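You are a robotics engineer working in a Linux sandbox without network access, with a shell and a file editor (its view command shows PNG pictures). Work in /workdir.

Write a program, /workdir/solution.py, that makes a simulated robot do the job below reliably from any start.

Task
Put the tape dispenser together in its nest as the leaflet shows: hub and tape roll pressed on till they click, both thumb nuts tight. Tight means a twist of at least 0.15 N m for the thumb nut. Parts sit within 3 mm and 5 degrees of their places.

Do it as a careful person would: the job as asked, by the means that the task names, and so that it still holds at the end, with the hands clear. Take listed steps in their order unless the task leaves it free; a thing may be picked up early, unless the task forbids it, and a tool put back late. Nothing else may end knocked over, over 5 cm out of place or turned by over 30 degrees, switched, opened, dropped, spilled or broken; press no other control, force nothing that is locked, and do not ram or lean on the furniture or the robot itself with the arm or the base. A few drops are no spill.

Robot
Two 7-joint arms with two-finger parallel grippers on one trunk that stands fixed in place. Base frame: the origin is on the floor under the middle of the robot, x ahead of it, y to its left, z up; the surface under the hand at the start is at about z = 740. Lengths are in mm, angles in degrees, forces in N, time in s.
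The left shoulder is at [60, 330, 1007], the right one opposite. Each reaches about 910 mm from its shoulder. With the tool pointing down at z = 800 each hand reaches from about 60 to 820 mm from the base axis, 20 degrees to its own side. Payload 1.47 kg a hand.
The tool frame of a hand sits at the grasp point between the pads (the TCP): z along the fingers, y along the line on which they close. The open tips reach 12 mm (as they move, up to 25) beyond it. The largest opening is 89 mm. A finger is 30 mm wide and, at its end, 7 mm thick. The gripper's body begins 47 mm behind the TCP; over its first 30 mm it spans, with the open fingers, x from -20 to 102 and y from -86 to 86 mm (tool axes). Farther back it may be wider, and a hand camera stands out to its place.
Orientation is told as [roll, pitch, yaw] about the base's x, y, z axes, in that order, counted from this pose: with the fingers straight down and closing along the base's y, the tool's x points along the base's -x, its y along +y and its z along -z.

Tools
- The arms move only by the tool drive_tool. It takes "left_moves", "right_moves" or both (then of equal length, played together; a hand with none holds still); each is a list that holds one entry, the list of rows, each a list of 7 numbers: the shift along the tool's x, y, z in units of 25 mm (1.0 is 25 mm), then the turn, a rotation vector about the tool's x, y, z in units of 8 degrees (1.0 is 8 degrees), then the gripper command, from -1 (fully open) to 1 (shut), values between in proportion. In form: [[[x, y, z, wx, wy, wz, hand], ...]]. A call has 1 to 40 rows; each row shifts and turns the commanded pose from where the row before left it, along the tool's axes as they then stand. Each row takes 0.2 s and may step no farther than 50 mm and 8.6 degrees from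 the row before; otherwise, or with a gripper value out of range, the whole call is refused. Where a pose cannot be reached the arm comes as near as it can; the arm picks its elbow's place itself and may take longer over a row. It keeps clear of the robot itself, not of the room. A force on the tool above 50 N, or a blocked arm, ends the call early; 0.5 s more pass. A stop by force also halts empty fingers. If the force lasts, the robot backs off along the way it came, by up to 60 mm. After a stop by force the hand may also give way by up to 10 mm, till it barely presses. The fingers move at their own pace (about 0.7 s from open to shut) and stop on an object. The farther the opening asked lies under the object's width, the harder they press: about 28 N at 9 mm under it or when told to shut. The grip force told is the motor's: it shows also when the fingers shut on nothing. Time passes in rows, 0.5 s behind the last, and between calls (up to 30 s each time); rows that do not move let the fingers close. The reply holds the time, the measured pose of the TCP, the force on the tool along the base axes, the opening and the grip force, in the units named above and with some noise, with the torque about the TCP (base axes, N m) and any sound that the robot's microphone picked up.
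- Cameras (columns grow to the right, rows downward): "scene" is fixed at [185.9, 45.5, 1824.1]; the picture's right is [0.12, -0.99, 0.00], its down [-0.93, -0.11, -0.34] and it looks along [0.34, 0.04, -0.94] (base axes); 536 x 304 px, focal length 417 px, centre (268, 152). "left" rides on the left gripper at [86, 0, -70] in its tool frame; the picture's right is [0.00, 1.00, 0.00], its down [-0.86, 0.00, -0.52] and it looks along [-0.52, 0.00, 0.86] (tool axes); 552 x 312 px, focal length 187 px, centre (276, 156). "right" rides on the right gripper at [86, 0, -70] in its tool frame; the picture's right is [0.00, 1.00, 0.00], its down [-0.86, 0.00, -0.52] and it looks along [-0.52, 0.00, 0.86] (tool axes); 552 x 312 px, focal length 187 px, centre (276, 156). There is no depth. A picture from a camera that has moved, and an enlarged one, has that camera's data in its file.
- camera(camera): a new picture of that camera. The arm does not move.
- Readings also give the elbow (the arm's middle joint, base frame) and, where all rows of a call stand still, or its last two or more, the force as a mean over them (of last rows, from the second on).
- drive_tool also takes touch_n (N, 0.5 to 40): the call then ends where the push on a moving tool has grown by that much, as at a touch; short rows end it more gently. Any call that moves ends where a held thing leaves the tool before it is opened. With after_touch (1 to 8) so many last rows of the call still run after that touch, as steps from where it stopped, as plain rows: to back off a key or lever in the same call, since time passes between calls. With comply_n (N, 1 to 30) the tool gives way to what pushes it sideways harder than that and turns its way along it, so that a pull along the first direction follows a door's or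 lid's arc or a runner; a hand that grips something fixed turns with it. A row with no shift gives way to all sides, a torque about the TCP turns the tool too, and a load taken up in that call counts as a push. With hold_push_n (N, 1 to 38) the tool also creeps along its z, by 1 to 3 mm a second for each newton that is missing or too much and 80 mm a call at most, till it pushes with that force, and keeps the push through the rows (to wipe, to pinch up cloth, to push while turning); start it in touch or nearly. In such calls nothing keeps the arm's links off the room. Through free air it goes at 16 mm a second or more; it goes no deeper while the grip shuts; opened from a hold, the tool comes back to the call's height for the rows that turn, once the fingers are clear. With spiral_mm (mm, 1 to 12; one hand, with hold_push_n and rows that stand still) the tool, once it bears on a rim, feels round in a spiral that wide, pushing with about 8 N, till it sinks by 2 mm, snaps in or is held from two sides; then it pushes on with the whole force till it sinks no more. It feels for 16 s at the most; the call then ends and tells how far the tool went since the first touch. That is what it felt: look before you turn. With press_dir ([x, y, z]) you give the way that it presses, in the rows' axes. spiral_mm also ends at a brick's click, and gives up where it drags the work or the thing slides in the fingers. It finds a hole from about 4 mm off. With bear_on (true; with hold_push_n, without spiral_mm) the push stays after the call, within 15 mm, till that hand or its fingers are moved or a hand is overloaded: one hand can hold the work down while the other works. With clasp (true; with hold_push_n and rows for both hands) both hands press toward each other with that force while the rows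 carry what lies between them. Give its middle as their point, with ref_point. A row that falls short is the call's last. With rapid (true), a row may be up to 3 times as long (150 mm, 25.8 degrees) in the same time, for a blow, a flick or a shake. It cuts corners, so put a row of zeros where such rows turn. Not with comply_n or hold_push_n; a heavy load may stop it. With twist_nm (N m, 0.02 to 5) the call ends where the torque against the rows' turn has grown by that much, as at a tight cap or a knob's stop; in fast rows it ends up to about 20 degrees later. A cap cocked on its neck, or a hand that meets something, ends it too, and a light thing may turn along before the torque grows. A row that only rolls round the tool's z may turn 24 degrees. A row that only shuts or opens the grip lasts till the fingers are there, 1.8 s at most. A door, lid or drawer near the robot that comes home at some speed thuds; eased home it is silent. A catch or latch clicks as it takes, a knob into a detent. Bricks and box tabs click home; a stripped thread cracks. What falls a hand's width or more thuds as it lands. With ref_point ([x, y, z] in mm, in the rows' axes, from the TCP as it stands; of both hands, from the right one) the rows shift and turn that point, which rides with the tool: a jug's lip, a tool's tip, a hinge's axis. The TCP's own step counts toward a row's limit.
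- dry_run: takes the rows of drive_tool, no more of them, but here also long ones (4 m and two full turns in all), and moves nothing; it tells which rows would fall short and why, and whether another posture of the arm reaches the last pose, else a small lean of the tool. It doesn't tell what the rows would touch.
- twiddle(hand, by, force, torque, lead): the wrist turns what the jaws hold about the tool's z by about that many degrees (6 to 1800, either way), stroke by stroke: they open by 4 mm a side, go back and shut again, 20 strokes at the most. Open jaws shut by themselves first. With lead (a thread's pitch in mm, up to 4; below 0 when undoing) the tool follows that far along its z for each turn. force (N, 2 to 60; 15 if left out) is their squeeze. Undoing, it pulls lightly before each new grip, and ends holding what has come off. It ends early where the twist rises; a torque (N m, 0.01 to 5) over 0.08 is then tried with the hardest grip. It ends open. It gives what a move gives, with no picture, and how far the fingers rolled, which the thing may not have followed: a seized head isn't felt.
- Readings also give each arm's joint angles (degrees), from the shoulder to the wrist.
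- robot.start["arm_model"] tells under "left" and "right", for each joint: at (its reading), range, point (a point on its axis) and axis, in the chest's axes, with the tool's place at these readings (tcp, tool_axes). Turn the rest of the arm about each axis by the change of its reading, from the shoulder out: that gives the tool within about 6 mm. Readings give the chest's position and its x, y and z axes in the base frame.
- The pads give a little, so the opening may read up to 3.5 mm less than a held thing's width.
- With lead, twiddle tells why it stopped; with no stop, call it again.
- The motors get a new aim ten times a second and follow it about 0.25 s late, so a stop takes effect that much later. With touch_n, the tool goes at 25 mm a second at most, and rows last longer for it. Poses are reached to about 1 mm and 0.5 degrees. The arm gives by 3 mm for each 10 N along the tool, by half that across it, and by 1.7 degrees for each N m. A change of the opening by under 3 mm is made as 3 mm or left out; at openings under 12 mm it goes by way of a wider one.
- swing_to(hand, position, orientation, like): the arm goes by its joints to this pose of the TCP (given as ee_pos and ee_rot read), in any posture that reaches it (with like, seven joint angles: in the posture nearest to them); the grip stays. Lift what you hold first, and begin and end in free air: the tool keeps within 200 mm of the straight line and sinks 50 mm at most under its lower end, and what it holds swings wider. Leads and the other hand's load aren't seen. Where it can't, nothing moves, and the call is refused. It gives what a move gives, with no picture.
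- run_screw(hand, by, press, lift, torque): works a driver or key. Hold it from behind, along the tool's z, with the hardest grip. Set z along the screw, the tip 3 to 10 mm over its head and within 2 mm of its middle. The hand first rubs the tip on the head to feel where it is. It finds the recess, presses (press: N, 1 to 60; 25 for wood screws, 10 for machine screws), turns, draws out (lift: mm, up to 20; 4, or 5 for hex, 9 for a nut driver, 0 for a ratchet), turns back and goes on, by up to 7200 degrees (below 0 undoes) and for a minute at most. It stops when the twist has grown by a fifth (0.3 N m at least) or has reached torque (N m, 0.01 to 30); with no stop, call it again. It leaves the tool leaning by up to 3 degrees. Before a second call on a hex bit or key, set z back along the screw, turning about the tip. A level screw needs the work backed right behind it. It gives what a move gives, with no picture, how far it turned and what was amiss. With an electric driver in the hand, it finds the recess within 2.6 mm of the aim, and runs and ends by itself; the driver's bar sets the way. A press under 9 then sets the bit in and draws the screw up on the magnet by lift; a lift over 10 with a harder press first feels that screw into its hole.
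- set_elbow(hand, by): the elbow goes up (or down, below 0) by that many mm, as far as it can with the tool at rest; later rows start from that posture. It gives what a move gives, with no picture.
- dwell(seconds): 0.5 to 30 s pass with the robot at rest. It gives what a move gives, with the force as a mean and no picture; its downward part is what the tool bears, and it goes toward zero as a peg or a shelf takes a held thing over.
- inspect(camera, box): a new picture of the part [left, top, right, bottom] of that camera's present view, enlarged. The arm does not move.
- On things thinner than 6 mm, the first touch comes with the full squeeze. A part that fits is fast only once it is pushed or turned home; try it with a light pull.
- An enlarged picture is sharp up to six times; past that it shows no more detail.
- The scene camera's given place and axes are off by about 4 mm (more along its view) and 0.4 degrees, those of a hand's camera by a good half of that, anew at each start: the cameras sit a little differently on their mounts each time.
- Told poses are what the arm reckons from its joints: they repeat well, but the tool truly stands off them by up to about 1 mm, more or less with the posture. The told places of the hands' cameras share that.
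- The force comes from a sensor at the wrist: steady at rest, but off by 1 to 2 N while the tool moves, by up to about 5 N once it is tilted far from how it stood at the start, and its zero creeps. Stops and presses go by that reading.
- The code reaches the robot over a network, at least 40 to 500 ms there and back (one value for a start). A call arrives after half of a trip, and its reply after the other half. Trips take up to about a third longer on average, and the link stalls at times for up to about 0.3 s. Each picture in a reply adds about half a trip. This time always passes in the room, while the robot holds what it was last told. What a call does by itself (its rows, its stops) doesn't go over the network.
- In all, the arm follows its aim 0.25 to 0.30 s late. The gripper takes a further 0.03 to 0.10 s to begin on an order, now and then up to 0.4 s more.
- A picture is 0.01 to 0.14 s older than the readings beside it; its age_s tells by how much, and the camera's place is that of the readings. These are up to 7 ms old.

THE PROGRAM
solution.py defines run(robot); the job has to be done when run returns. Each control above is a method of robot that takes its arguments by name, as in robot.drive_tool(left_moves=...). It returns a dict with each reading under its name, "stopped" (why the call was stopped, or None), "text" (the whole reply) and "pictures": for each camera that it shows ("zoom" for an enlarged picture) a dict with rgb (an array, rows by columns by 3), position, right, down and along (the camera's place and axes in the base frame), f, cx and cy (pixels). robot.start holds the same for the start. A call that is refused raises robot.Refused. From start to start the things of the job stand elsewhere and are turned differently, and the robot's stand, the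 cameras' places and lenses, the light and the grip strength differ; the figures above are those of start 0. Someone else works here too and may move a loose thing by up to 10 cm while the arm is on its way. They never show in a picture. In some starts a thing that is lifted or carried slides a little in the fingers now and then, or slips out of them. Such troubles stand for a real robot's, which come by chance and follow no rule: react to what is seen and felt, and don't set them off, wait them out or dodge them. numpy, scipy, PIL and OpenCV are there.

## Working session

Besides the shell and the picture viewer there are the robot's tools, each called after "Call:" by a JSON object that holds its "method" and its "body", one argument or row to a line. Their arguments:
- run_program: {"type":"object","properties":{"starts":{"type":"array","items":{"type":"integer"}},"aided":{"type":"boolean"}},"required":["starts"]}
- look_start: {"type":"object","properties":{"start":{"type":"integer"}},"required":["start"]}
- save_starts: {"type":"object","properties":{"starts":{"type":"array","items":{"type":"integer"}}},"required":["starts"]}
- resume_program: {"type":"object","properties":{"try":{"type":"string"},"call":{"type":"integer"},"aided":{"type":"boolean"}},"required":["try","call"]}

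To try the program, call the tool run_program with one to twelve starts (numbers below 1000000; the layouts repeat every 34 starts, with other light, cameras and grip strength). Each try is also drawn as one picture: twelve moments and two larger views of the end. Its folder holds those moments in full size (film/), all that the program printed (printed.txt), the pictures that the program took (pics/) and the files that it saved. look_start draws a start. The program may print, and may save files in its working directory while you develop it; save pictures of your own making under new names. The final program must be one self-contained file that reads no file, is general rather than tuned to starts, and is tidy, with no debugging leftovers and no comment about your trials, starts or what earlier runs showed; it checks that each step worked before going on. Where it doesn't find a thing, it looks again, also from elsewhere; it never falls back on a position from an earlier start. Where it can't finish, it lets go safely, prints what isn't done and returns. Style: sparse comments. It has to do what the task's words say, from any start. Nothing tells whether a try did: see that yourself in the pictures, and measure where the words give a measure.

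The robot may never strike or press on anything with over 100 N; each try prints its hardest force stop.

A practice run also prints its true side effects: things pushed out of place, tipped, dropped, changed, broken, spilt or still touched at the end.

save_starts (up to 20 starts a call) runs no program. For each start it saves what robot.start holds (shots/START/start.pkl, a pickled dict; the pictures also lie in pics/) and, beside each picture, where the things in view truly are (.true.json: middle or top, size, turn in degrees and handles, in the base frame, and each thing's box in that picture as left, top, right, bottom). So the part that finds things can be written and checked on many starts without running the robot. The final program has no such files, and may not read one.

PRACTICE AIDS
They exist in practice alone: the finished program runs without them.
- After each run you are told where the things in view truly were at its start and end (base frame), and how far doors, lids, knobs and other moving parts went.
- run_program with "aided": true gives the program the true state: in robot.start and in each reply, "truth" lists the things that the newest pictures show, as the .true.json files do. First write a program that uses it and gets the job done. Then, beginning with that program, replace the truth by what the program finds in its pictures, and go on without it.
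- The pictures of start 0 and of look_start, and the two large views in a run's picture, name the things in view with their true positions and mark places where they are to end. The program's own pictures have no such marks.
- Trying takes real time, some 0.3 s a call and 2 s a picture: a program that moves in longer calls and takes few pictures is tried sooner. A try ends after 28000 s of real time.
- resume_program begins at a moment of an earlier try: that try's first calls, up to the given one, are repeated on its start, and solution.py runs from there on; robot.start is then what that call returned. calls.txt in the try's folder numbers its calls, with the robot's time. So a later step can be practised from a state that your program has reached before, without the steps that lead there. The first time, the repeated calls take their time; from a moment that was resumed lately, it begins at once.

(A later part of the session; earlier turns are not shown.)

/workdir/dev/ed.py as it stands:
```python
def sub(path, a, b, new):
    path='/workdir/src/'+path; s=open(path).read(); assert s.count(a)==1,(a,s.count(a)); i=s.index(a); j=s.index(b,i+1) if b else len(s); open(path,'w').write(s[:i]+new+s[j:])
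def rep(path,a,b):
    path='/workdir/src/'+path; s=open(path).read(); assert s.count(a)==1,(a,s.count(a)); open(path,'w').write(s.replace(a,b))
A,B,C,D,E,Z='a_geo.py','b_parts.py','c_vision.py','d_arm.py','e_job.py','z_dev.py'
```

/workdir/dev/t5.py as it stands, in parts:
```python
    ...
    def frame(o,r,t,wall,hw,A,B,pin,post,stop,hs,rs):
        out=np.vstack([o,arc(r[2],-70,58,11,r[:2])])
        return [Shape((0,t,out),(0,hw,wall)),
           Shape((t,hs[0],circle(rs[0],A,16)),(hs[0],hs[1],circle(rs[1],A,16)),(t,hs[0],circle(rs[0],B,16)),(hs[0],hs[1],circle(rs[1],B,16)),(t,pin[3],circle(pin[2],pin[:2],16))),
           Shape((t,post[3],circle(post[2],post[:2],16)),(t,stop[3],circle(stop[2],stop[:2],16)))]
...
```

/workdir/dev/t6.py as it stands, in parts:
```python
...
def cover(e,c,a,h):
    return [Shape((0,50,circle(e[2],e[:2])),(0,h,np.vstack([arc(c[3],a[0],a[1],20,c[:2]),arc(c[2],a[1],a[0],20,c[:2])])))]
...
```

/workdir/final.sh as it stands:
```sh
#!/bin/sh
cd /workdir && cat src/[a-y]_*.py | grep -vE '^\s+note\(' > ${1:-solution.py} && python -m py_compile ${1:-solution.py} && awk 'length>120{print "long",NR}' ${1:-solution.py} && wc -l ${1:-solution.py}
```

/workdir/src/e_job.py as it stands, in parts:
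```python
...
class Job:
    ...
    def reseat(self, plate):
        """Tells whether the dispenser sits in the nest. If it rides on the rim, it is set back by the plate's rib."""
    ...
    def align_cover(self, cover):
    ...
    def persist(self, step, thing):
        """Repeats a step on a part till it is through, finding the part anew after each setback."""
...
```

```bash
cd /workdir; cat src/e_job.py | sed -n 420,790p
```

```text
        self.travel(arm, self.aloft(goal @ inv(arm.held), arm.gap, apply(arm.held, arm.load.kind.body.corners)))
        self.in_hand(arm)

    @staticmethod
    def let_go(arm, play=5):
        if arm.asked_gap == 0 and arm.gap > 1:
            arm.jaws(arm.gap + play)
        arm.load = None
        if lowest(arm.tool, arm.gap) < CLEAR_Z - 2:
            arm.withdraw(UP * (CLEAR_Z - lowest(arm.tool, arm.gap)))
        if arm.asked_gap < OPEN or arm.gap < OPEN - 5:
            arm.jaws(OPEN)

    def set_down(self, arm, goal):
        thing = arm.load
        self.carry(arm, goal)
        if arm.play(arm.line(arm.aim, raised(goal, 6) @ inv(arm.held)), touch_n=6):
            arm.feel(-10 * UP, 3, 1.5)
        self.let_go(arm, 10)
        thing.pose = raised(goal, thing.kind.sunk(goal))

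    def insert(self, thing, plan):
        arm, kind = plan.arm, thing.kind
        spin = pose(R=(inv(self.seat(thing)) @ plan.goal)[:3, :3])

        def tool_at(height):
            return raised(self.seat(thing) @ spin, height) @ inv(arm.held)

        def height():
            return (arm.tool @ arm.held)[2, 3] - self.seat(thing)[2, 3]

        self.carry(arm, plan.goal)
        end = RELEASE[kind] - (0 if kind is TAPE else 2)
        for attempt in range(4):
            arm.lower(tool_at(ENTRY[kind] + 15))
            self.sight_seat(thing, arm)
            self.in_hand(arm)
            arm.settle(tool_at(ENTRY[kind] + 2.5))
            for force in (4, 8):
                arm.feel(UP * (end - height()), force, 2.5)
                note("down", inv(self.seat(thing) @ spin) @ arm.tool @ arm.held, arm.force)
                if not RELEASE[kind] + 3 < height() < ENTRY[kind] - 3:
                    break
            if height() > RELEASE[kind] + 3 and (attempt or height() < ENTRY[kind] - 0.5):
                arm.spiral()
                note("spiral", inv(self.seat(thing) @ spin) @ arm.tool @ arm.held, arm.force)
            if height() < RELEASE[kind] + 3 or (kind in (HUB, TAPE) and height() < 20):
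                return self.let_go(arm, plan.grip.play)
            arm.withdraw(UP * (ENTRY[kind] + 8 - height()))
        raise Trouble(f"the {kind.name} does not go on")

    def rise(self, thing):
        """Looks how far over its seat a part lies. A part that isn't there counts as loose again."""
        kind, seat = thing.kind, self.seat(thing)
        marks = NESTED_FRAME_MARKS if kind is FRAME else kind.marks
        pivot = seat @ pose((*COVER_EYE, 0)) if kind is COVER else seat
        above = apply(seat, kind.middle + 120 * UP)
        for elsewhere in (False, True):
            arm = self.nearest(above, 0 if elsewhere else 1000)
            if elsewhere:
                self.travel(arm, pointing_down(above, heading(above - arm.shoulder)) @ pose((60, 0, 0)))
            view = arm.look(apply(seat, kind.body.corners), self.covers(self.frame, thing))
            T, (match,) = fit(marks, seat, [view], (0.5, 0.5, 4, 0.2, 0.2, 3 if kind.turns else 0), 3, pivot,
                              grid((1, 1), (1, 1), (20, 1), 0, 0, (6, 1.5) if kind is COVER else 0))
            note("confirm", inv(seat) @ T, match, views=[view], items=[(T, kind)])
            if match > GOOD_MATCH - 0.15:
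                thing.fitted = True
                thing.pose = flat_pose(*T[:2, 3], seat[2, 3], heading(T[:, 0])) if kind is FRAME else seat
                return T[2, 3] - seat[2, 3]
        thing.fitted, thing.turned = False, 0
        raise Trouble(f"the {kind.name} is not at its seat")

    def bring(self, thing, aside=False):
        """One pick of the part, which takes it to its seat or to a free spot on the way there. Where no hand
        gets at it, a neighbour is moved instead. Tells whether the part was moved."""
        goal = raised(self.seat(thing), RELEASE[thing.kind])
        plan = not (aside or toppled(thing.pose)) and self.plan(thing, thing.pose, [goal])
        relay = (not plan or plan.cost > 33 or lean(thing.pose) > 20) and self.relay(thing, goal)
        plan = relay or plan
        if not plan:
            near = [t for t in self.parts if t is not thing and not t.fitted and t.pose is not None
                    and distance_to(t.corners, thing.middle) < 80]
            if aside or not near:
                raise Trouble(f"no hand can take the {thing.kind.name}")
            self.persist(lambda t: self.bring(t, True), min(near, key=lambda t: distance_to(t.corners, thing.middle)))
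            return False
        note("plan", thing.kind.name, "relay" if relay else "", plan.cost, plan.arm.side, plan.grip.along, tilt_of(plan.hold), plan.opening, plan.goal)
        if not self.sight(thing, plan):
            return False
        self.pick(thing, plan)
        if relay:
            self.set_down(plan.arm, plan.goal)
            if np.allclose(plan.goal[2, :3], ON_END[2]):
                self.search(thing, thing.middle)
        else:
            self.insert(thing, plan)
            self.rise(thing)
        return True

    # ------------------------------------------------------------ driving home

    def stances(self, thing, tip, gap, step=15):
        """For each arm and heading, the cost and the pose of an upright hand with its fingertips at `tip`."""
        points = self.obstacles(thing, tip)
        for arm in self.arms:
            ahead = heading(tip - arm.shoulder)
            poses = [pointing_down(tip + tip_reach(gap) * UP, ahead + roll) for roll in range(-135, 136, step)]
            yield arm, [(self.rate(arm, T, gap, points, 2, 40), T) for T in poses]

    def press_home(self, thing):
        kind = thing.kind
        gap = 0 if kind is HUB else OPEN
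        top = apply(thing.pose, UP * kind.height)
        options = [(cost + np.linalg.norm(T - arm.aim) / 100, arm, T)
                   for arm, rated in self.stances(thing, top, gap) for cost, T in rated if cost]
        if not options:
            raise Lost(f"no hand can press the {kind.name}")
        _, arm, T = min(options, key=lambda option: option[0])

        def clicked():
            return any(sound in a.heard for a in self.arms for sound in ("snap", "click"))

        self.travel(arm, self.aloft(T))
        arm.jaws(gap)
        arm.settle(raised(T, 24))
        if arm.feel(-32 * UP, 4, 3):
            raise Trouble(f"the {kind.name} is not where it was put")
        note("top", arm.tool[2, 3] - T[2, 3])
        arm.press(clicked)
        note("pressed", clicked(), arm.tool[2, 3] - T[2, 3])
        self.let_go(arm)
        if not clicked():
            raise Trouble(f"the {kind.name} has not clicked")

    def seated(self):
        """Measures where the assembled dispenser is. Tells whether it sits in the nest."""
        views = self.views_of(self.nest.middle, 135)
        nest, _ = fit(NEST.marks, self.nest.pose, views, (1, 1, 1, 0, 0, 0.2))
        T, _ = fit(ASSEMBLED_MARKS[1:], raised(self.seat(self.frame), 2), views, (9, 9, 3, 0, 0, 0), 3,
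                   tries=grid((60, 1.5), (60, 1.5)))
        T = max((T @ flat_pose(0, 0, 0, yaw) for yaw in range(-100, 100)),
                key=lambda F: sum(agreement(ASSEMBLED_MARKS[:1], F, view) for view in views))
        T, match = fit(ASSEMBLED_MARKS, T, views, (2, 2, 2, 1, 1, 2))
        off = np.abs(apply(inv(nest @ FRAME_IN_NEST) @ T, FRAME.body.corners) - FRAME.body.corners).max()
        note("seated", inv(self.nest.pose) @ nest, inv(nest @ FRAME_IN_NEST) @ T, off, match, views=views, shapes=[(T, s.source) for s, _ in ASSEMBLED_MARKS])
        if match.mean() < GOOD_MATCH - 0.1:
            raise Trouble("the dispenser was not found")
        for thing in self.parts:
            if thing.fitted:
                thing.pose = (self.seat(self.frame) if off < 2.8 else T) @ thing.seat
        return off < 2.8

    def reseat(self, plate):
        """Tells whether the dispenser sits in the nest. If it rides on the rim, it is set back by the plate's rib."""
        if self.seated():
            return True
        plan = self.plan(plate, plate.pose, [self.seat(self.frame) @ plate.seat])
        if not plan:
            raise Trouble("no hand can put the dispenser back into its nest")
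        arm = plan.arm
        note("plan", "dispenser", plan.cost, plan.arm.side, plan.grip.along, tilt_of(plan.hold), plan.opening, plan.goal)
        self.travel(arm, self.aloft(plan.start @ plan.hold))
        self.pick(plate, plan)
        arm.load, home = None, plan.goal @ inv(arm.held)
        arm.settle(raised(home, 7))
        arm.feel(-9 * UP, 8, 2.5)
        note("down", inv(home) @ arm.tool, arm.force)
        if arm.tool[2, 3] > home[2, 3] + 2:
            arm.spiral()
            note("spiral", inv(home) @ arm.tool, arm.force)
        self.let_go(arm, plan.grip.play)
        return False

    def tighten(self, nut):
        """Runs the nut down in strokes that keep the fingers clear of the plate's rib, till it is tight."""
        if nut.turned:
            self.persist(self.reseat, self.plate)
            self.rise(nut)
        grip = GRIPS[NUT][0]
        gap = grip.width + grip.play
        arcs = [(arm, [T for _, T in run]) for arm, rated in self.stances(nut, apply(nut.pose, 4 * UP), gap, 3)
                for free, run in groupby(rated, lambda r: bool(r[0])) if free]
        arm, arc_poses = max(arcs, key=lambda a: min(len(a[1]), 49) - abs(a[0].roll(a[1][len(a[1]) // 2])) / 100
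                             - np.linalg.norm(a[1][0] - a[0].aim) / 200)
        middle, stroke = arc_poses[len(arc_poses) // 2], min(3 * (len(arc_poses) - 1), 144)
        self.travel(arm, self.aloft(middle))
        first = middle @ flat_pose(0, 0, 0, -stroke / 2)

        def thread_left():
            return max(THREAD - nut.turned / 360, 0)

        def twist(angle, step, torque):
            """One stroke. Tells whether it met that torque."""
            nonlocal first
            unloaded = arm.force
            arm.jaws(0)
            free = arm.play([arm.aim @ flat_pose(0, 0, a / 360, a) for a in steps(0, angle, step)], twist_nm=torque)
            angle = turn_vector(first[:3, :3].T @ arm.tool[:3, :3])[2]
            nut.turned += angle
            note("stroke", nut.turned, angle, free, arm.force - unloaded, arm.gap, arm.heard)
            if abs(arm.gap - grip.width) > 3 or not (free or "torque" in arm.stopped):
                raise Trouble("the thumb nut has jumped")
            first = pose(0.1 * free * np.clip(arm.force - unloaded, -3, 3) * (1, 1, 0)) @ first
            arm.jaws(gap)
            arm.play([raised(first, thread_left()) @ flat_pose(0, 0, 0, a) for a in steps(angle, 0, 22)])
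            return not free

        arm.asked_gap = gap + 2
        arm.settle(raised(first, 20))
        if not arm.feel((thread_left() - 20) * UP):
            raise Trouble("the fingers met something at the thumb nut")
        limit, tight = max(nut.turned + 180, (THREAD + 0.5) * 360), False
        while nut.turned < limit and not tight:
            if twist(stroke, 23 if thread_left() > 1 else 6, 0.12) and twist(30, 2, TIGHT):
                for _ in range(3):
                    twist(14, 2, 0.35)
                tight = twist(30, 2, TIGHT)
        self.let_go(arm)
        if not (tight and self.seated() and (self.rise(nut) < 2 or thread_left() < 0.5)):
            raise Trouble("the thumb nut does not get tight")

    def cover_angle(self, cover, arm):
        """How far the cover, which swings freely on its stud, stands out from its place."""
        above = apply(self.seat(cover), (0, 0, 150))
        self.travel(arm, pointing_down(above, heading(above - arm.shoulder)) @ pose((-50, 0, 0)))
        self.sight_seat(cover, arm)
        seat = self.seat(cover)
        view = arm.look(apply(seat, COVER.body.corners), self.covers(self.frame, cover))
        T, _ = fit([(face(50, COVER_WALL), PLAIN)], seat, [view], (0.3, 0.3, 0.3, 0, 0, 4), 1,
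                   seat @ pose((*COVER_EYE, 0)), grid(0, 0, 0, 0, 0, (8, 0.4)))
        note("cover", inv(seat) @ T, _, views=[view], shapes=[(T, face(50, COVER_WALL).source)])
        return heading((inv(seat) @ T)[:, 0])

    def nudge(self, cover, arm, angle, goal, gap=50):
        """Swings the cover from one angle to another with one pad: inward by its back, outward by its free end."""
        at, middle, yaw = (45, (56 - gap / 2, 0), 90) if angle > 0 else (22.5, (64.9 - 0.9 * angle, gap / 2), 0)
        eye = pose((*COVER_EYE, 0))
        hand = inv(eye) @ flat_pose(*COVER_AXIS, 44 + tip_reach(gap), at) @ pointing_down((*middle, 0), yaw)
        touch, end = (self.seat(cover) @ eye @ flat_pose(0, 0, 0, a) @ hand for a in (angle, goal))
        run_up, spin = touch[:3, :3] @ (2.5, 4, 0), flat_pose(0, 0, 0, 180 * (abs(arm.roll(end)) > 90))
        arm.asked_gap = gap
        self.travel(arm, self.aloft(pose(run_up) @ touch @ spin, gap))
        arm.settle(pose(run_up + 11 * UP) @ touch @ spin)
        arm.feel(-11 * UP, 6)
        note("nudge down", inv(touch @ spin) @ arm.tool, arm.force)
        if arm.tool[2, 3] < touch[2, 3] + 3.5:
            arm.play(arm.line(arm.aim, touch @ spin, 2) + arm.line(touch @ spin, end @ spin, 1), touch_n=10)
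            note("nudge", inv(end @ spin) @ arm.tool, arm.force)
            arm.withdraw(run_up)
        self.let_go(arm)

    def align_cover(self, cover):
        arm, goals = self.nearest(apply(cover.pose, cover_grip(45).point), 0), [0, 0]
        angle = self.cover_angle(cover, arm)
        for _ in range(6):
            if abs(angle) < 1.2:
                break
            inward = int(angle > 0)
            self.nudge(cover, arm, angle, goals[inward])
            angle = self.cover_angle(cover, arm)
            goals[inward] -= np.clip(angle, -1.5, 1.5)
        if abs(angle) >= 1.2:
            raise Trouble("the palm cover stands askew")

    # ------------------------------------------------------------ the whole

    def recover(self):
        """Frees the hands after a setback; a part that is still held goes back to where it lay."""
        for arm in self.arms:
            if not (arm.load and arm.gap < 1):
                arm.balked.append(arm.tool)
            if arm.load and arm.gap > 1:
                arm.withdraw(10 * UP)
                self.set_down(arm, arm.load.pose)
            elif arm.load:
                arm.load.pose = arm.tool @ arm.held
            self.let_go(arm)

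    def persist(self, step, thing):
        """Repeats a step on a part till it is through, finding the part anew after each setback."""
        near, setback, history = self.nest.middle, None, []
        for _ in range(16):
            try:
                if setback:
                    self.recover()
                if thing.pose is not None:
                    near = thing.middle
                if not thing.fitted and (setback or thing.pose is None):
                    setback = None
                    self.search(thing, near)
                    near = thing.middle
                if step(thing):
                    return
            except self.setbacks as trouble:
                note("TROUBLE", trouble, "" if isinstance(trouble, Trouble) else _tb.format_exc())
                setback = trouble
                history.append(str(trouble))
                if history.count(history[-1]) > 3:
                    break
        raise Lost(setback or f"the {thing.kind.name} could not be taken")

    def clear_away(self, thing):
        """Takes a part out of the room that the dispenser needs."""
        room = Shape((0, 90, grown(FRAME_OUTLINE, 16)))
        points = apply(inv(self.seat(self.frame)) @ thing.pose, thing.kind.body.points)
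        thing.fitted = False
        if not room.hit(1e4 * UP, points, 1).any():
            return True
        self.bring(thing, aside=True)
        return False

    def install(self, thing):
        if not thing.fitted:
            self.bring(thing)
        if thing.fitted:
            finish = {HUB: self.press_home, TAPE: self.press_home, COVER: self.align_cover, NUT: self.tighten}
            if thing.kind in finish:
                finish[thing.kind](thing)
            for arm in self.arms:
                arm.heard = ""
            thing.done = True
        return thing.done

    def begin(self):
        for arm in self.arms:
            y = arm.sign * np.clip(arm.sign * arm.tool[1, 3], 300, 450)
            arm.move(pose((400, y, TABLE_Z + 320), arm.tool[:3, :3]))
        for arm in self.arms:
            arm.swing(arm.home)
        self.survey()

    def do(self):
        try:
            self.begin()
        except self.setbacks:
            note("TROUBLE", _tb.format_exc())
            self.begin()
        for thing in self.parts[1:]:
            if thing.pose is not None or thing.kind is not NUT:  # a nut can lie hidden under the plate
                self.persist(self.clear_away, thing)
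        for thing in self.parts:
            self.persist(self.install, thing)
        self.cover.done = False  # tightening can shake it out of place
        self.persist(self.install, self.cover)

    def park(self):
        """Puts down what is still held and takes the hands away."""
        for arm in sorted(self.arms, key=lambda a: not a.load):
            try:
                if arm.load:
                    self.recover()
                self.let_go(arm)
                self.travel(arm, arm.home)
            except self.setbacks as trouble:
                print(f"The {arm.side} arm is not parked: {trouble}.")


def run(robot):
    job = Job(robot)
    try:
        job.do()
    except (Lost, *job.setbacks) as trouble:
        note("Lost:", trouble)
        print(f"Stopped: {trouble}.")
    job.park()
    left = [thing.kind.name for thing in job.parts if not thing.done]
    print(f"Not done: {', '.join(left)}." if left else "The dispenser is assembled.")
```

```bash
cd /workdir; cat src/d_arm.py; cat src/b_parts.py; cat src/z_dev.py
```

```text
# ---------------------------------------------------------------- arms

OPEN = 89.0
FINGERS_DOWN = np.diag([-1.0, 1.0, -1.0])


class Trouble(Exception):
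    """A step did not go as it should, and may be tried again."""


class Lost(Exception):
    """The job can't go on."""


def tip_reach(gap):
    """How far the fingertips stand beyond the TCP; they swing on 55 mm links."""
    return np.sqrt(55 ** 2 - (35.5 - (OPEN - gap) / 2) ** 2) - 30


def hand_boxes(gap):
    """The hand as boxes (x0, x1, y0, y1, z0, z1) in the tool frame, the fingers first."""
    tip, y = tip_reach(gap), gap / 2
    finger = [(-15, 15, y, y + 7.5, tip - 20, tip), (-15, 15, y, y + 12, tip - 45, tip - 20),
              (-19, 19, y, y + 32, -70, tip - 45)]
    mirrored = [(x0, x1, -y1, -y0, z0, z1) for x0, x1, y0, y1, z0, z1 in finger]
    knuckle = 53 + 0.4 * gap
    return np.array(finger + mirrored + [(-25, 25, -52, 52, -80, -47), (-12, 12, -knuckle, knuckle, -72, tip - 54),
                                         (30, 104, -17, 17, -125, -65), (-53, 45, -56, 56, -300, -77)], float)


def clearance(T, gap, points):
    """The least distance from the hand at pose T to any of the points."""
    P = apply(inv(T), points)
    boxes = hand_boxes(gap)
    outside = np.maximum(np.maximum(boxes[:, None, ::2] - P, P - boxes[:, None, 1::2]), 0)
    return np.sqrt((outside ** 2).sum(2).min(initial=1e6)) if lowest(T, gap) > TABLE_Z + 0.5 else 0.0


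def lowest(T, gap):
    """The height of the hand's lowest point."""
    boxes = hand_boxes(gap)
    return T[2, 3] + np.minimum(boxes[:, ::2] * T[2, :3], boxes[:, 1::2] * T[2, :3]).sum(1).min()


def pointing_down(p, yaw, tilt=0.0):
    """A tool pose with the camera toward `yaw`; `tilt` swings the fingers toward the camera's side."""
    return pose(p, turn((0, 0, yaw + 180)) @ FINGERS_DOWN @ turn((0, tilt, 0)))


def tilt_of(T):
    return 180 - lean(T)


def straightened(T):
    """The nearest tool pose with the fingers straight down."""
    return pose(T[:3, 3], turn(unit(np.cross(UP, T[:3, 2])) * tilt_of(T)) @ T[:3, :3])


class Arm:
    def __init__(self, robot, side):
        self.robot, self.side, self.sign = robot, side, 1 if side == "left" else -1
        self.model = {key: np.array(robot.start["arm_model"][side][key], float)
                      for key in ("at", "point", "axis", "tcp", "tool_axes")}
        self.chest = pose(robot.start["chest position"], np.array(robot.start["chest axes"], float).T)
        self.shoulder = apply(self.chest, self.model["point"][0])
        self.heard, self.load, self.held, self.balked = "", None, None, []
        self.read(robot.start)
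        self.aim, self.asked_gap = self.tool, OPEN
        picture = robot.start["pictures"][side]
        self.eye = inv(self.tool) @ camera_pose(picture)
        self.f, self.picture_size = picture["f"], np.array(picture["rgb"].shape[1::-1])
        self.white, self.mount = white_point(picture), np.zeros(6)
        self.home = pointing_down((380, 450 * self.sign, TABLE_Z + 300), 0)

    def read(self, reply):
        def own(name):
            return np.array(reply[f"{self.side}_{name}"], float)
        R = Rotation.from_euler("xyz", own("ee_rot"), degrees=True).as_matrix() @ FINGERS_DOWN
        self.tool, self.gap, self.joints = pose(own("ee_pos"), R), float(own("finger_gap")), own("joint angles")
        self.force, self.stopped = own("contact_force"), reply.get("stopped")
        self.heard += str(reply.get("heard") or "")

    def outward(self, T):
        away = T[:3, 3] - self.shoulder
        return unit(away - T[:3, 2] * (away @ T[:3, 2]))

    def roll(self, T):
        """The last joint's angle at pose T, counter-clockwise from above."""
        return heading(self.outward(T) @ T[:3, :3])

    def reaches(self, T):
        """Whether the arm takes pose T with its elbow and wrist well bent, clear of the other arm."""
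        wrist = T[:3, 3] - 247 * T[:3, 2] - 76 * self.outward(T) - self.shoulder
        span, out = np.linalg.norm(wrist), np.hypot(*wrist[:2])
        if span > 640 or out < 150 or abs(self.roll(T)) > 150 or T[1, 3] * self.sign < -200:
            return False
        slope = np.arctan2(wrist[2], out) - np.arccos((351 ** 2 + span ** 2 - 298 ** 2) / (702 * span)) - 0.22
        pointing = np.arctan2(T[2, 2], T[:2, 2] @ wrist[:2] / out)
        return np.degrees(slope - pointing) > 8

    def posture(self, T):
        """Joint angles for pose T with the elbow straight up."""
        def miss(x):
            tool = pose(self.model["tcp"], self.model["tool_axes"].T)
            changes = np.insert(x, 2, 0) - self.model["at"]
            for point, axis, change in reversed(list(zip(self.model["point"], self.model["axis"], changes))):
                tool = pose(point, turn(axis * change)) @ pose(-point) @ tool
            off = inv(T) @ self.chest @ tool
            return np.r_[off[:3, 3], 5 * turn_vector(off[:3, :3])]
        way = self.model["axis"][0][2]
        guess = [way * heading(T[:3, 3] - self.shoulder), 20, 100, 0, 60, -way * self.roll(T)]
        return np.insert(least_squares(miss, guess).x, 2, 0)

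    def swing(self, T):
        angles = Rotation.from_matrix(T[:3, :3] @ FINGERS_DOWN).as_euler("xyz", degrees=True)
        self.read(self.robot.swing_to(hand=self.side, position=T[:3, 3].tolist(), orientation=angles.tolist(),
                                      like=self.posture(T).tolist()))
        self.aim = self.tool if self.stopped else T

    def play(self, poses, **options):
        """Drives through the poses, one a row. Tells whether they all ran."""
        for first in range(0, len(poses), 40):
            rows = []
            for T in poses[first:first + 40]:
                step, self.aim = inv(self.aim) @ T, T
                rows.append(np.r_[step[:3, 3] / 25, turn_vector(step[:3, :3]) / 8, 1 - 2 * self.asked_gap / OPEN])
            self.read(self.robot.drive_tool(**{f"{self.side}_moves": [np.array(rows).tolist()]}, **options))
            if self.stopped:
                self.aim = self.tool
                return False
        return True

    def line(self, A, B, stride=48.0):
        """Poses from A to B that start and end gently and turn the way the wrist can."""
        yaw = self.roll(B) - self.roll(A) + heading(B[:3, 3] - self.shoulder) - heading(A[:3, 3] - self.shoulder)
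        yaw += turn_vector(turn(-yaw * UP) @ B[:3, :3] @ A[:3, :3].T)[2]
        rest, shift = turn_vector(turn(-yaw * UP) @ B[:3, :3] @ A[:3, :3].T), B[:3, 3] - A[:3, 3]
        length = max(np.linalg.norm(shift) / stride, np.linalg.norm(yaw * UP + rest) / 8.4)
        paces = [0.25]
        while sum(paces) < length:
            paces.insert(len(paces) // 2, 0.55 if len(paces) < 3 else 1.0)
        return [pose(A[:3, 3] + t * shift, turn(t * yaw * UP) @ turn(t * rest) @ A[:3, :3])
                for t in np.cumsum(paces) / sum(paces)]

    def move(self, *goals, stride=48.0, **options):
        poses = [T for A, B in zip((self.aim,) + goals, goals) for T in self.line(A, B, stride)]
        if not self.play(poses + poses[-1:], **options):
            raise Trouble(f"the {self.side} arm was stopped: {self.stopped}")
        if np.linalg.norm(self.tool[:3, 3] - self.aim[:3, 3]) > 8:
            self.aim = self.tool
            raise Trouble(f"the {self.side} arm fell short")

    def lower(self, T):
        """Goes down among the things, slowly enough to stop at a touch."""
        self.move(T, touch_n=10)

    def settle(self, T):
        """Comes down to T in steps, each of which takes out what the one before missed by."""
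        offset = np.zeros(3)
        for go, rise in ((self.lower, 9), (self.move, 6), (self.move, 3), (self.move, 0)):
            go(pose(offset + rise * UP) @ T)
            miss = (T[:3, 3] - self.tool[:3, 3]) * (1, 1, 0)
            offset += 0.7 * miss
        note("settled", miss, offset)

    def feel(self, shift, force=4.0, stride=4.0):
        """Shifts the tool till it touches something. Tells whether it got all the way."""
        return self.play(self.line(self.aim, pose(shift) @ self.aim, stride), touch_n=force)

    def spiral(self):
        """Presses down lightly and feels round till the load sinks in."""
        self.play([self.aim] * 10, hold_push_n=8, spiral_mm=4, press_dir=(-self.tool[2, :3]).tolist())
        self.aim = self.tool

    def withdraw(self, shift):
        """Backs out of a contact; the command may have run ahead of the tool there."""
        goal = pose(shift) @ self.tool
        for _ in range(3):
            self.play(self.line(self.aim, goal, 12) + [goal] * 2)
            if np.linalg.norm(self.tool[:3, 3] - goal[:3, 3]) < 1.5:
                break
            self.aim = self.tool

    def press(self, done):
        """Presses down ever harder till `done`, steering against the way the arm bends under the load."""
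        start, outward = self.aim, self.outward(self.tool)
        for force in (8, 14, 20, 25, 30, 34, 38, 40, 42):
            more = force - self.force[2]
            shift = 0.2 * self.force * (1, 1, 0) - more * (0.27 * outward + 0.7 * UP * (force > 38))
            T = pose(self.aim[:3, 3] + shift, turn(0.06 * more * np.cross(UP, outward)) @ self.aim[:3, :3])
            push = {"hold_push_n": force, "bear_on": True} if force <= 38 else {}
            if not self.play(self.line(self.aim, T, 1.2) + [T] * 2, **push) or done():
                break
        self.play(self.line(self.aim, raised(start, 0.85 * max(self.force[2], 0)), 6))
        self.aim = start

    def jaws(self, gap):
        self.asked_gap = float(np.clip(gap, 0, OPEN))
        self.play([self.aim])

    def look(self, at=None, covers=()):
        """A view from the hand's camera, enlarged on the points `at` if given."""
        if at is None:
            reply, name = self.robot.camera(camera=self.side), self.side
        else:
            Q, size = apply(inv(self.tool @ self.eye @ small_move(self.mount)), at), self.picture_size
            pixels = np.clip(Q[:, :2] / np.maximum(Q[:, 2:], 1) * self.f + size / 2, 0, size)
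            half = size / 2 * np.clip(((np.ptp(pixels, axis=0) + 20) / size).max(), 1 / 6, 1)
            middle = np.clip((pixels.min(0) + pixels.max(0)) / 2, half, size - half)
            window = np.round(np.r_[middle - half, middle + half]).astype(int).tolist()
            reply, name = self.robot.inspect(camera=self.side, box=window), "zoom"
        picture = reply["pictures"][name]
        self.tool = camera_pose(picture) @ inv(self.eye)
        fingers = Shape(*[(z0, z1 + 1, box(x0 - 1, x1 + 1, y0 - 0.5, y1 + 2))
                          for x0, x1, y0, y1, z0, z1 in hand_boxes(self.gap)[:7]])
        return View(picture, self.white, self.mount, [(self.tool, fingers), *covers])


# ---------------------------------------------------------------- the dispenser

TABLE_Z = 740.0
STUD_A, STUD_B, PIN, STOP_PIN = (-78, -33), (-43, 41), (-54, -45), (-26, 55)
STUD_TOP = 73
FRAME_OUTLINE = np.vstack([[(15.9, 43.2), (-26.25, 58.6), (-48.2, 49.9), (-77.4, 25.2), (-98.2, -5.5), (-88.5, -37.0),
                            (-84.75, -42.6), (-55.1, -52.1), (8.1, -45.2)], arc(46.1, -66, 58, 11)])
FRAME_WALL = [(-95.5, -8.2), (-85.3, 4.5), (-75.5, 22.75), (-56.3, 38.7),
              (-59.0, 41.0), (-77.3, 24.7), (-87.2, 7.1), (-98.4, -6.0)]
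PLATE_OUTLINE = np.array([(-31.7, -9.8), (-19.9, -19.7), (-20.8, -40.9), (-16.0, -45.7), (-8.2, -45.7),
                          (3.8, -35.8), (9.7, -20.0), (10.8, -3.5), (16.0, 17.6), (31.9, 33.5),
                          (30.9, 43.3), (24.3, 47.2), (16.4, 44.3), (-10.9, 21.0), (-21.1, 2.8)])
PLATE_HOLES = ((-12.0, -36.7), (23.0, 37.3))
COVER_AXIS, COVER_EYE = (0, -38), (-43, 3)
FRAME_IN_NEST = flat_pose(25.07, -4.91, 12)


def tube(z0, z1, outer, inner, at=(0, 0)):
    return z0, z1, circle(outer, at), circle(inner, at)


def face(z, *loops):
    return Shape((z - 0.1, z, *loops))


LIGHT, DARK, PLAIN = 1, -1, 0
UPRIGHT, ON_SIDE, ON_BACK, ON_HEAD = np.eye(3), turn((0, 90, 0)), turn((-90, 0, 0)), turn((0, 180, 0))
ARCHED, ON_END = (turn((90, 0, 0)) @ turn((0, 0, angle)) for angle in (7.7, 100))


class Kind:
    """A kind of thing. `body` is its bulk and `patch` what shows in its colour. `marks` are the outlines that
    fix its pose, each with what lies inside it: a colour, or LIGHT, DARK or PLAIN for a bare edge. It looks the
    same every `turns` degrees (0 if round), and `falls` are the ways it lies after a fall."""

    def __init__(self, name, colour, body, marks=None, patch=None, turns=0, falls=()):
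        self.name, self.colour, self.body, self.turns = name, colour, body, turns
        self.rests = [UPRIGHT, *falls]
        self.patch = patch or body
        self.marks = marks or [(self.patch, colour)]
        low, high = body.corners.min(0), body.corners.max(0)
        self.middle, self.height = (low + high) / 2, high[2]
        self.radius = np.linalg.norm(body.corners - self.middle, axis=1).max()
        self.flip = pose(self.height * UP, turn((0, 180, 0)))

    def lying(self, rest, at, yaw):
        """Its pose on the table, turned by `rest` and then by `yaw`, with its middle over `at`."""
        R = turn(yaw * UP) @ rest
        return pose((*(at - R @ self.middle)[:2], TABLE_Z - (self.body.corners @ R[2]).min()), R)

    def sunk(self, T):
        """How far it would reach below the table's top at pose T."""
        return TABLE_Z - apply(T, self.body.corners)[:, 2].min()

    def rest_at(self, T):
        return max(self.rests, key=lambda rest: rest[2] @ T[2, :3]) if toppled(T) else UPRIGHT

    def marks_at(self, T):
        return self.marks[:1] if toppled(T) else self.marks


BOARD = box(-99.9, 99.9, -79.9, 79.9)
RIM = [grown(FRAME_OUTLINE, by) + FRAME_IN_NEST[:2, 3] for by in (11.1, 0.7)]
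NEST = Kind("nest", "wood", Shape((0, 12, BOARD), (12, 17, *RIM)), turns=360,
            marks=[(face(12, BOARD), "wood")], patch=face(12, BOARD, RIM[0]) + face(12, RIM[1]))
REST = Kind("plate rest", "wood", turns=180,
            body=Shape((0, 4, box(-30, 30, -45, 45)), (4, 14, box(-30, 30, -26, -18)), (4, 14, box(-30, 30, 18, 26))))

FRAME_PLASTIC = Shape((5, 57, FRAME_WALL), (5, 41, circle(5, n=12)), (5, 20, circle(2.5, STOP_PIN, 8)))
FRAME_STEEL = Shape((5, 55, circle(2.5, PIN, 12)),
                    *[(5, z, circle(r, at, 12)) for at in (STUD_A, STUD_B) for z, r in ((57, 4), (STUD_TOP, 3))])
FRAME = Kind("frame", "orange", Shape((0, 5, FRAME_OUTLINE)) + FRAME_PLASTIC + FRAME_STEEL, turns=360,
             patch=Shape((0, 5, FRAME_OUTLINE)) + FRAME_PLASTIC)
NESTED_FRAME_MARKS = [(face(5, FRAME_OUTLINE) + FRAME_PLASTIC, LIGHT)]

HUB_STEPS = ((0, 2, 42.1), (2, 32, 37.3), (32, 35, 36.5), (35, 38, 35.7))
HUB = Kind("hub", "orange", Shape(*[tube(*step, 34) for step in HUB_STEPS], (0, 38, circle(10))),
           marks=[(Shape(*[(z0, z1, circle(r)) for z0, z1, r in HUB_STEPS]), "orange"), (face(38, circle(33.95)), DARK),
                  (face(37.8, circle(9.85)), LIGHT), (face(36.9, circle(5.15)), DARK)])
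TAPE = Kind("tape roll", "yellow", Shape(tube(0, 48, 49.4, 38)), patch=face(48, circle(49.2), circle(40.7)),
            marks=[(face(48, circle(49.2)), PLAIN), (face(48, circle(40.7)), PLAIN)],
            falls=[turn((0, 15, 0)), turn((0, 32, 0))])
SLEEVE = Kind("guide sleeve", "grey", Shape((0, 50, circle(6.5))), patch=face(50, circle(7)), falls=[ON_SIDE],
              marks=[(Shape((0.5, 49.5, circle(6.45))), PLAIN), (face(50, circle(6.15)), LIGHT),
                     (face(50, circle(3.93)), DARK)])
ROLLER = Kind("rubber roller", "grey", Shape((0, 50, circle(14))), falls=[ON_SIDE],
              marks=[(Shape((0.4, 49.7, circle(13.95))), PLAIN), (face(48.8, circle(4.32)), DARK)])
COVER_WALL = np.vstack([arc(56, 23.5, 130.7, 20, COVER_AXIS), arc(53.2, 130.7, 23.5, 20, COVER_AXIS)])
COVER = Kind("palm cover", "blue", Shape((0, 50, COVER_WALL), (0, 50, circle(7.35, COVER_EYE))), turns=360,
             falls=[ON_BACK, ARCHED])
RIB_MIDDLE, RIB_HEADING = (-3.0, 0.5), 64.7
RIB = apply(flat_pose(*RIB_MIDDLE, 0, RIB_HEADING), np.c_[box(-15, 15, -6, 6), np.zeros(4)])[:, :2]
PLATE = Kind("side plate", "blue", Shape((0, 4, PLATE_OUTLINE), (4, 13, RIB)), turns=360,
             marks=[(Shape((0.4, 3.8, PLATE_OUTLINE), (3.8, 12, RIB)), "blue"),
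                    (Shape(*[(3.7, 3.8, circle(3.6, hole)) for hole in PLATE_HOLES]), PLAIN)])
NUT = Kind("thumb nut", "grey", Shape((0, 12, circle(11.5))), falls=[ON_SIDE],
           marks=[(Shape((2.2, 11.4, circle(11.4))), PLAIN), (face(12, circle(3.2)), DARK)])
NUT_COLLAR = [(face(12, circle(8)), PLAIN)]  # shows only on a nut that lies upside down
PLATE_AT = np.subtract(STUD_A, PLATE_HOLES[0])
ASSEMBLED_MARKS = [(Shape((57.4, 60.8, PLATE_OUTLINE + PLATE_AT), (60.8, 69, RIB + PLATE_AT)), "blue"),
                   (face(55.7, circle(49.2)), PLAIN), (face(55.7, circle(40.7)), PLAIN)]
LEAFLET_WIDTH = 420
LEAFLET = np.array([(0.48 * z - 2, y, z) for z in steps(0, 270, 8)
                    for y in steps(-LEAFLET_WIDTH / 2 - 5, LEAFLET_WIDTH / 2 + 5, 8)])
KINDS = (NEST, REST, FRAME, HUB, TAPE, SLEEVE, ROLLER, COVER, PLATE, NUT)


import warnings; warnings.simplefilter("ignore")
import pickle as _pk, traceback as _tb, time as _time
_LOG, _NOTES, _TRUTH = [], [], {}
def _fmt(x):
    if isinstance(x, np.ndarray) and x.shape == (4, 4):
        return '<%.1f %.1f %.1f|%.1f %.1f %.1f>' % (*x[:3, 3], *Rotation.from_matrix(x[:3, :3]).as_euler('xyz', degrees=True))
    if isinstance(x, (np.ndarray, list, tuple)): return '[' + ' '.join(_fmt(y) for y in x) + ']'
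    if isinstance(x, (float, np.floating)): return '%.2f' % x
    return str(x)
_init = View.__init__
def _init2(self, picture, white, *a, **k):
    _init(self, picture, white, *a, **k); self.picture = {**picture, 'white': white}
View.__init__ = _init2
def note(*a, views=None, items=(), **k):
    _LOG.append('# ' + ' '.join(_fmt(x) for x in a) + (' @%d' % len(_NOTES) if views else ''))
    if views:
        _NOTES.append(dict(tag=a[0], views=[(v.picture, v.mount.copy(), [(T, s.source) for T, s in v.covers]) for v in views],
                           items=[(T, kind.name) for T, kind in items], **k))
class _Spy:
    def __init__(s, r): s.r, s.start, s.Refused, s.n = r, r.start, r.Refused, 0
    def __getattr__(s, name):
        def call(**k):
            s.n += 1
            if s.n > 2500: raise RuntimeError("too many calls")
            a = ' '.join('%s=%s' % (q, len(v[0]) if q.endswith('moves') else _fmt(v)) for q, v in k.items())
            try: r = getattr(s.r, name)(**k)
            except s.Refused as e:
                _LOG.append('%d %s %s REFUSED %s' % (s.n, name, a, e)); raise
            h = k.get('hand') or k.get('camera') or ('left' if 'left_moves' in k else 'right')
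            keys = set(r)
            extra = [l for l in r['text'].splitlines() if not l.startswith(('left joints allow', 'right joints allow', 'left_', 'right_', 't:', 'chest', 'truth', 'stops so far'))]
            extra = ['TOUCH' if 'changed by as much as was asked' in l else l for l in extra]
            _LOG.append('%d %s %s -> t=%s %s | %s' % (s.n, name, a, r.get('t'), ' '.join(str(r.get(h + '_' + q)).replace(' ', '') for q in ('ee_pos', 'ee_rot', 'contact_force', 'wrist_torque', 'finger_gap', 'joint angles')) if name not in ('inspect', 'camera') else '', ' / '.join(extra) if name not in ('inspect', 'camera') else ''))
            for t in r.get('truth') or []:
                key = (t['name'], tuple(t['centre']), t['tilt'], t['yaw'])
                if key not in _TRUTH:
                    _TRUTH[key] = 1; _LOG.append('  truth %s %s tilt %s yaw %s' % key)
            return r
        return call
_run = run
def run(robot):
    t0 = _time.process_time()
    try: _run(_Spy(robot))
    except Exception:
        _LOG.append(_tb.format_exc()); print(_LOG[-1][-500:])
    _LOG.append('# cpu %.0f' % (_time.process_time() - t0))
    open('log.txt', 'w').write('\n'.join(_LOG) + '\n'); _pk.dump(_NOTES, open('notes.pkl', 'wb'))
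```

```bash
cd /workdir/dev; cat > /tmp/e.py <<'EOF'
from ed import *
rep(E, '''        self.cover.done = False  # tightening can shake it out of place
        self.persist(self.install, self.cover)
''', '''        self.cover.done = self.frame.done = False
        self.persist(self.touch_up, self.plate)
''')
rep(E, '''    def begin(self):
''', '''    def touch_up(self, plate):
        """Tightening can shake the cover out of place, and putting that right can shift the dispenser."""
        self.align_cover(self.cover)
        self.cover.done = self.frame.done = self.reseat(plate)
        return self.frame.done

    def begin(self):
''')
EOF
PYTHONPATH=. python /tmp/e.py; cd ..; ./final.sh
```

```text
1599 solution.py
```

Call:
{"method": "run_program", "body": {
  "starts": [185,186,187,188]
}}

```text
start 185: the program ran to its end; ended at 1033 s after 626 calls; force stops 0; side effects: none; picture: runs/112_start185/film.png
truly, at the start (base frame, mm): dispenser frame middle [639.0, 209.0, 776.0], turned -37.0 degrees; guide sleeve middle [735.0, -36.0, 765.0], turned 56.0 degrees; rubber roller middle [666.0, 396.0, 765.0], turned 73.0 degrees; palm cover middle [423.0, 108.0, 765.0], turned -92.0 degrees; side plate middle [717.0, -388.0, 746.0], turned -170.0 degrees; roll hub middle [575.0, -174.0, 759.0], turned 79.0 degrees; spare tape roll middle [517.0, -378.0, 764.0], turned 78.0 degrees; thumb nut middle [406.0, -46.0, 746.0], turned -172.0 degrees; thumb nut middle [812.0, -263.0, 746.0], turned 13.0 degrees; plate rest middle [710.0, -130.0, 747.0], turned -90.0 degrees
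truly, at the end (base frame, mm): dispenser frame middle [593.0, 41.0, 788.0], turned -90.0 degrees; guide sleeve middle [545.0, 68.0, 783.0], turned 56.0 degrees; rubber roller middle [558.0, 93.0, 783.0], turned -32.0 degrees; palm cover middle [629.0, 14.0, 783.0], turned -89.0 degrees; side plate middle [594.0, 80.0, 815.0], turned -90.0 degrees; roll hub middle [590.0, 15.0, 777.0], turned 109.0 degrees; spare tape roll middle [590.0, 15.0, 784.0], turned 123.0 degrees; thumb nut middle [631.0, 58.0, 819.0], turned 169.0 degrees; thumb nut middle [557.0, 93.0, 818.0], turned 18.0 degrees
The dispenser is assembled.

start 186: the program ran to its end; ended at 1217 s after 684 calls; force stops 0; side effects: none; picture: runs/112_start186/film.png
truly, at the start (base frame, mm): dispenser frame middle [603.0, 302.0, 776.0], turned -51.0 degrees; guide sleeve middle [546.0, 448.0, 765.0], turned -95.0 degrees; rubber roller middle [794.0, 374.0, 765.0], turned -15.0 degrees; palm cover middle [796.0, 46.0, 765.0], turned -128.0 degrees; side plate middle [623.0, -241.0, 758.0], turned 150.0 degrees; roll hub middle [500.0, -35.0, 759.0], turned -156.0 degrees; spare tape roll middle [449.0, -210.0, 764.0], turned 49.0 degrees; thumb nut middle [685.0, -58.0, 746.0], turned -1.0 degrees
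truly, at the end (base frame, mm): dispenser frame middle [643.0, 91.0, 788.0], turned -90.0 degrees; guide sleeve middle [595.0, 119.0, 783.0], turned -145.0 degrees; rubber roller middle [607.0, 143.0, 783.0], turned -134.0 degrees; palm cover middle [678.0, 64.0, 783.0], turned -90.0 degrees; side plate middle [644.0, 131.0, 815.0], turned -90.0 degrees; roll hub middle [640.0, 65.0, 777.0], turned -134.0 degrees; spare tape roll middle [640.0, 65.0, 784.0], turned 63.0 degrees; thumb nut middle [681.0, 108.0, 819.0], turned 116.0 degrees; thumb nut middle [607.0, 143.0, 818.0], turned -4.0 degrees
The dispenser is assembled.

start 187: the program ran to its end; ended at 910 s after 639 calls; force stops 0; side effects: none; picture: runs/112_start187/film.png
truly, at the start (base frame, mm): dispenser frame middle [441.0, 331.0, 776.0], turned -157.0 degrees; guide sleeve middle [742.0, 166.0, 765.0], turned 47.0 degrees; rubber roller middle [501.0, 204.0, 765.0], turned 177.0 degrees; palm cover middle [652.0, 320.0, 765.0], turned 103.0 degrees; side plate middle [714.0, -104.0, 760.0], turned 143.0 degrees; roll hub middle [346.0, -35.0, 759.0], turned 170.0 degrees; spare tape roll middle [589.0, -402.0, 764.0], turned 121.0 degrees; thumb nut middle [618.0, -140.0, 746.0], turned -159.0 degrees; thumb nut middle [647.0, -254.0, 746.0], turned 59.0 degrees; plate rest middle [710.0, -130.0, 747.0], turned -90.0 degrees
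truly, at the end (base frame, mm): dispenser frame middle [593.0, 41.0, 788.0], turned -90.0 degrees; guide sleeve middle [545.0, 69.0, 783.0], turned 90.0 degrees; rubber roller middle [557.0, 93.0, 783.0], turned -123.0 degrees; palm cover middle [628.0, 14.0, 783.0], turned -90.0 degrees; side plate middle [594.0, 81.0, 815.0], turned -90.0 degrees; roll hub middle [590.0, 15.0, 777.0], turned 169.0 degrees; spare tape roll middle [590.0, 15.0, 784.0], turned 165.0 degrees; thumb nut middle [631.0, 57.0, 819.0], turned -138.0 degrees; thumb nut middle [557.0, 93.0, 818.0], turned 38.0 degrees
The dispenser is assembled.

start 188: the program ran to its end; ended at 1413 s after 755 calls; force stops 0; side effects: none; picture: runs/112_start188/film.png
truly, at the start (base frame, mm): dispenser frame middle [435.0, 308.0, 776.0], turned 0.0 degrees; guide sleeve middle [430.0, 104.0, 765.0], turned -166.0 degrees; rubber roller middle [654.0, 331.0, 765.0], turned 119.0 degrees; palm cover middle [727.0, 49.0, 765.0], turned -19.0 degrees; side plate middle [513.0, -22.0, 753.0], turned -81.0 degrees; roll hub middle [624.0, -348.0, 759.0], turned 53.0 degrees; spare tape roll middle [557.0, -170.0, 764.0], turned -62.0 degrees; thumb nut middle [515.0, -343.0, 746.0], turned 88.0 degrees; thumb nut middle [431.0, -10.0, 746.0], turned 119.0 degrees
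truly, at the end (base frame, mm): dispenser frame middle [593.0, 91.0, 788.0], turned -90.0 degrees; guide sleeve middle [545.0, 119.0, 783.0], turned -168.0 degrees; rubber roller middle [558.0, 143.0, 783.0], turned 12.0 degrees; palm cover middle [627.0, 64.0, 783.0], turned -91.0 degrees; side plate middle [594.0, 130.0, 815.0], turned -90.0 degrees; roll hub middle [590.0, 65.0, 777.0], turned 98.0 degrees; spare tape roll middle [590.0, 65.0, 784.0], turned -49.0 degrees; thumb nut middle [631.0, 107.0, 819.0], turned 118.0 degrees; thumb nut middle [557.0, 143.0, 818.0], turned -174.0 degrees
The dispenser is assembled.
```

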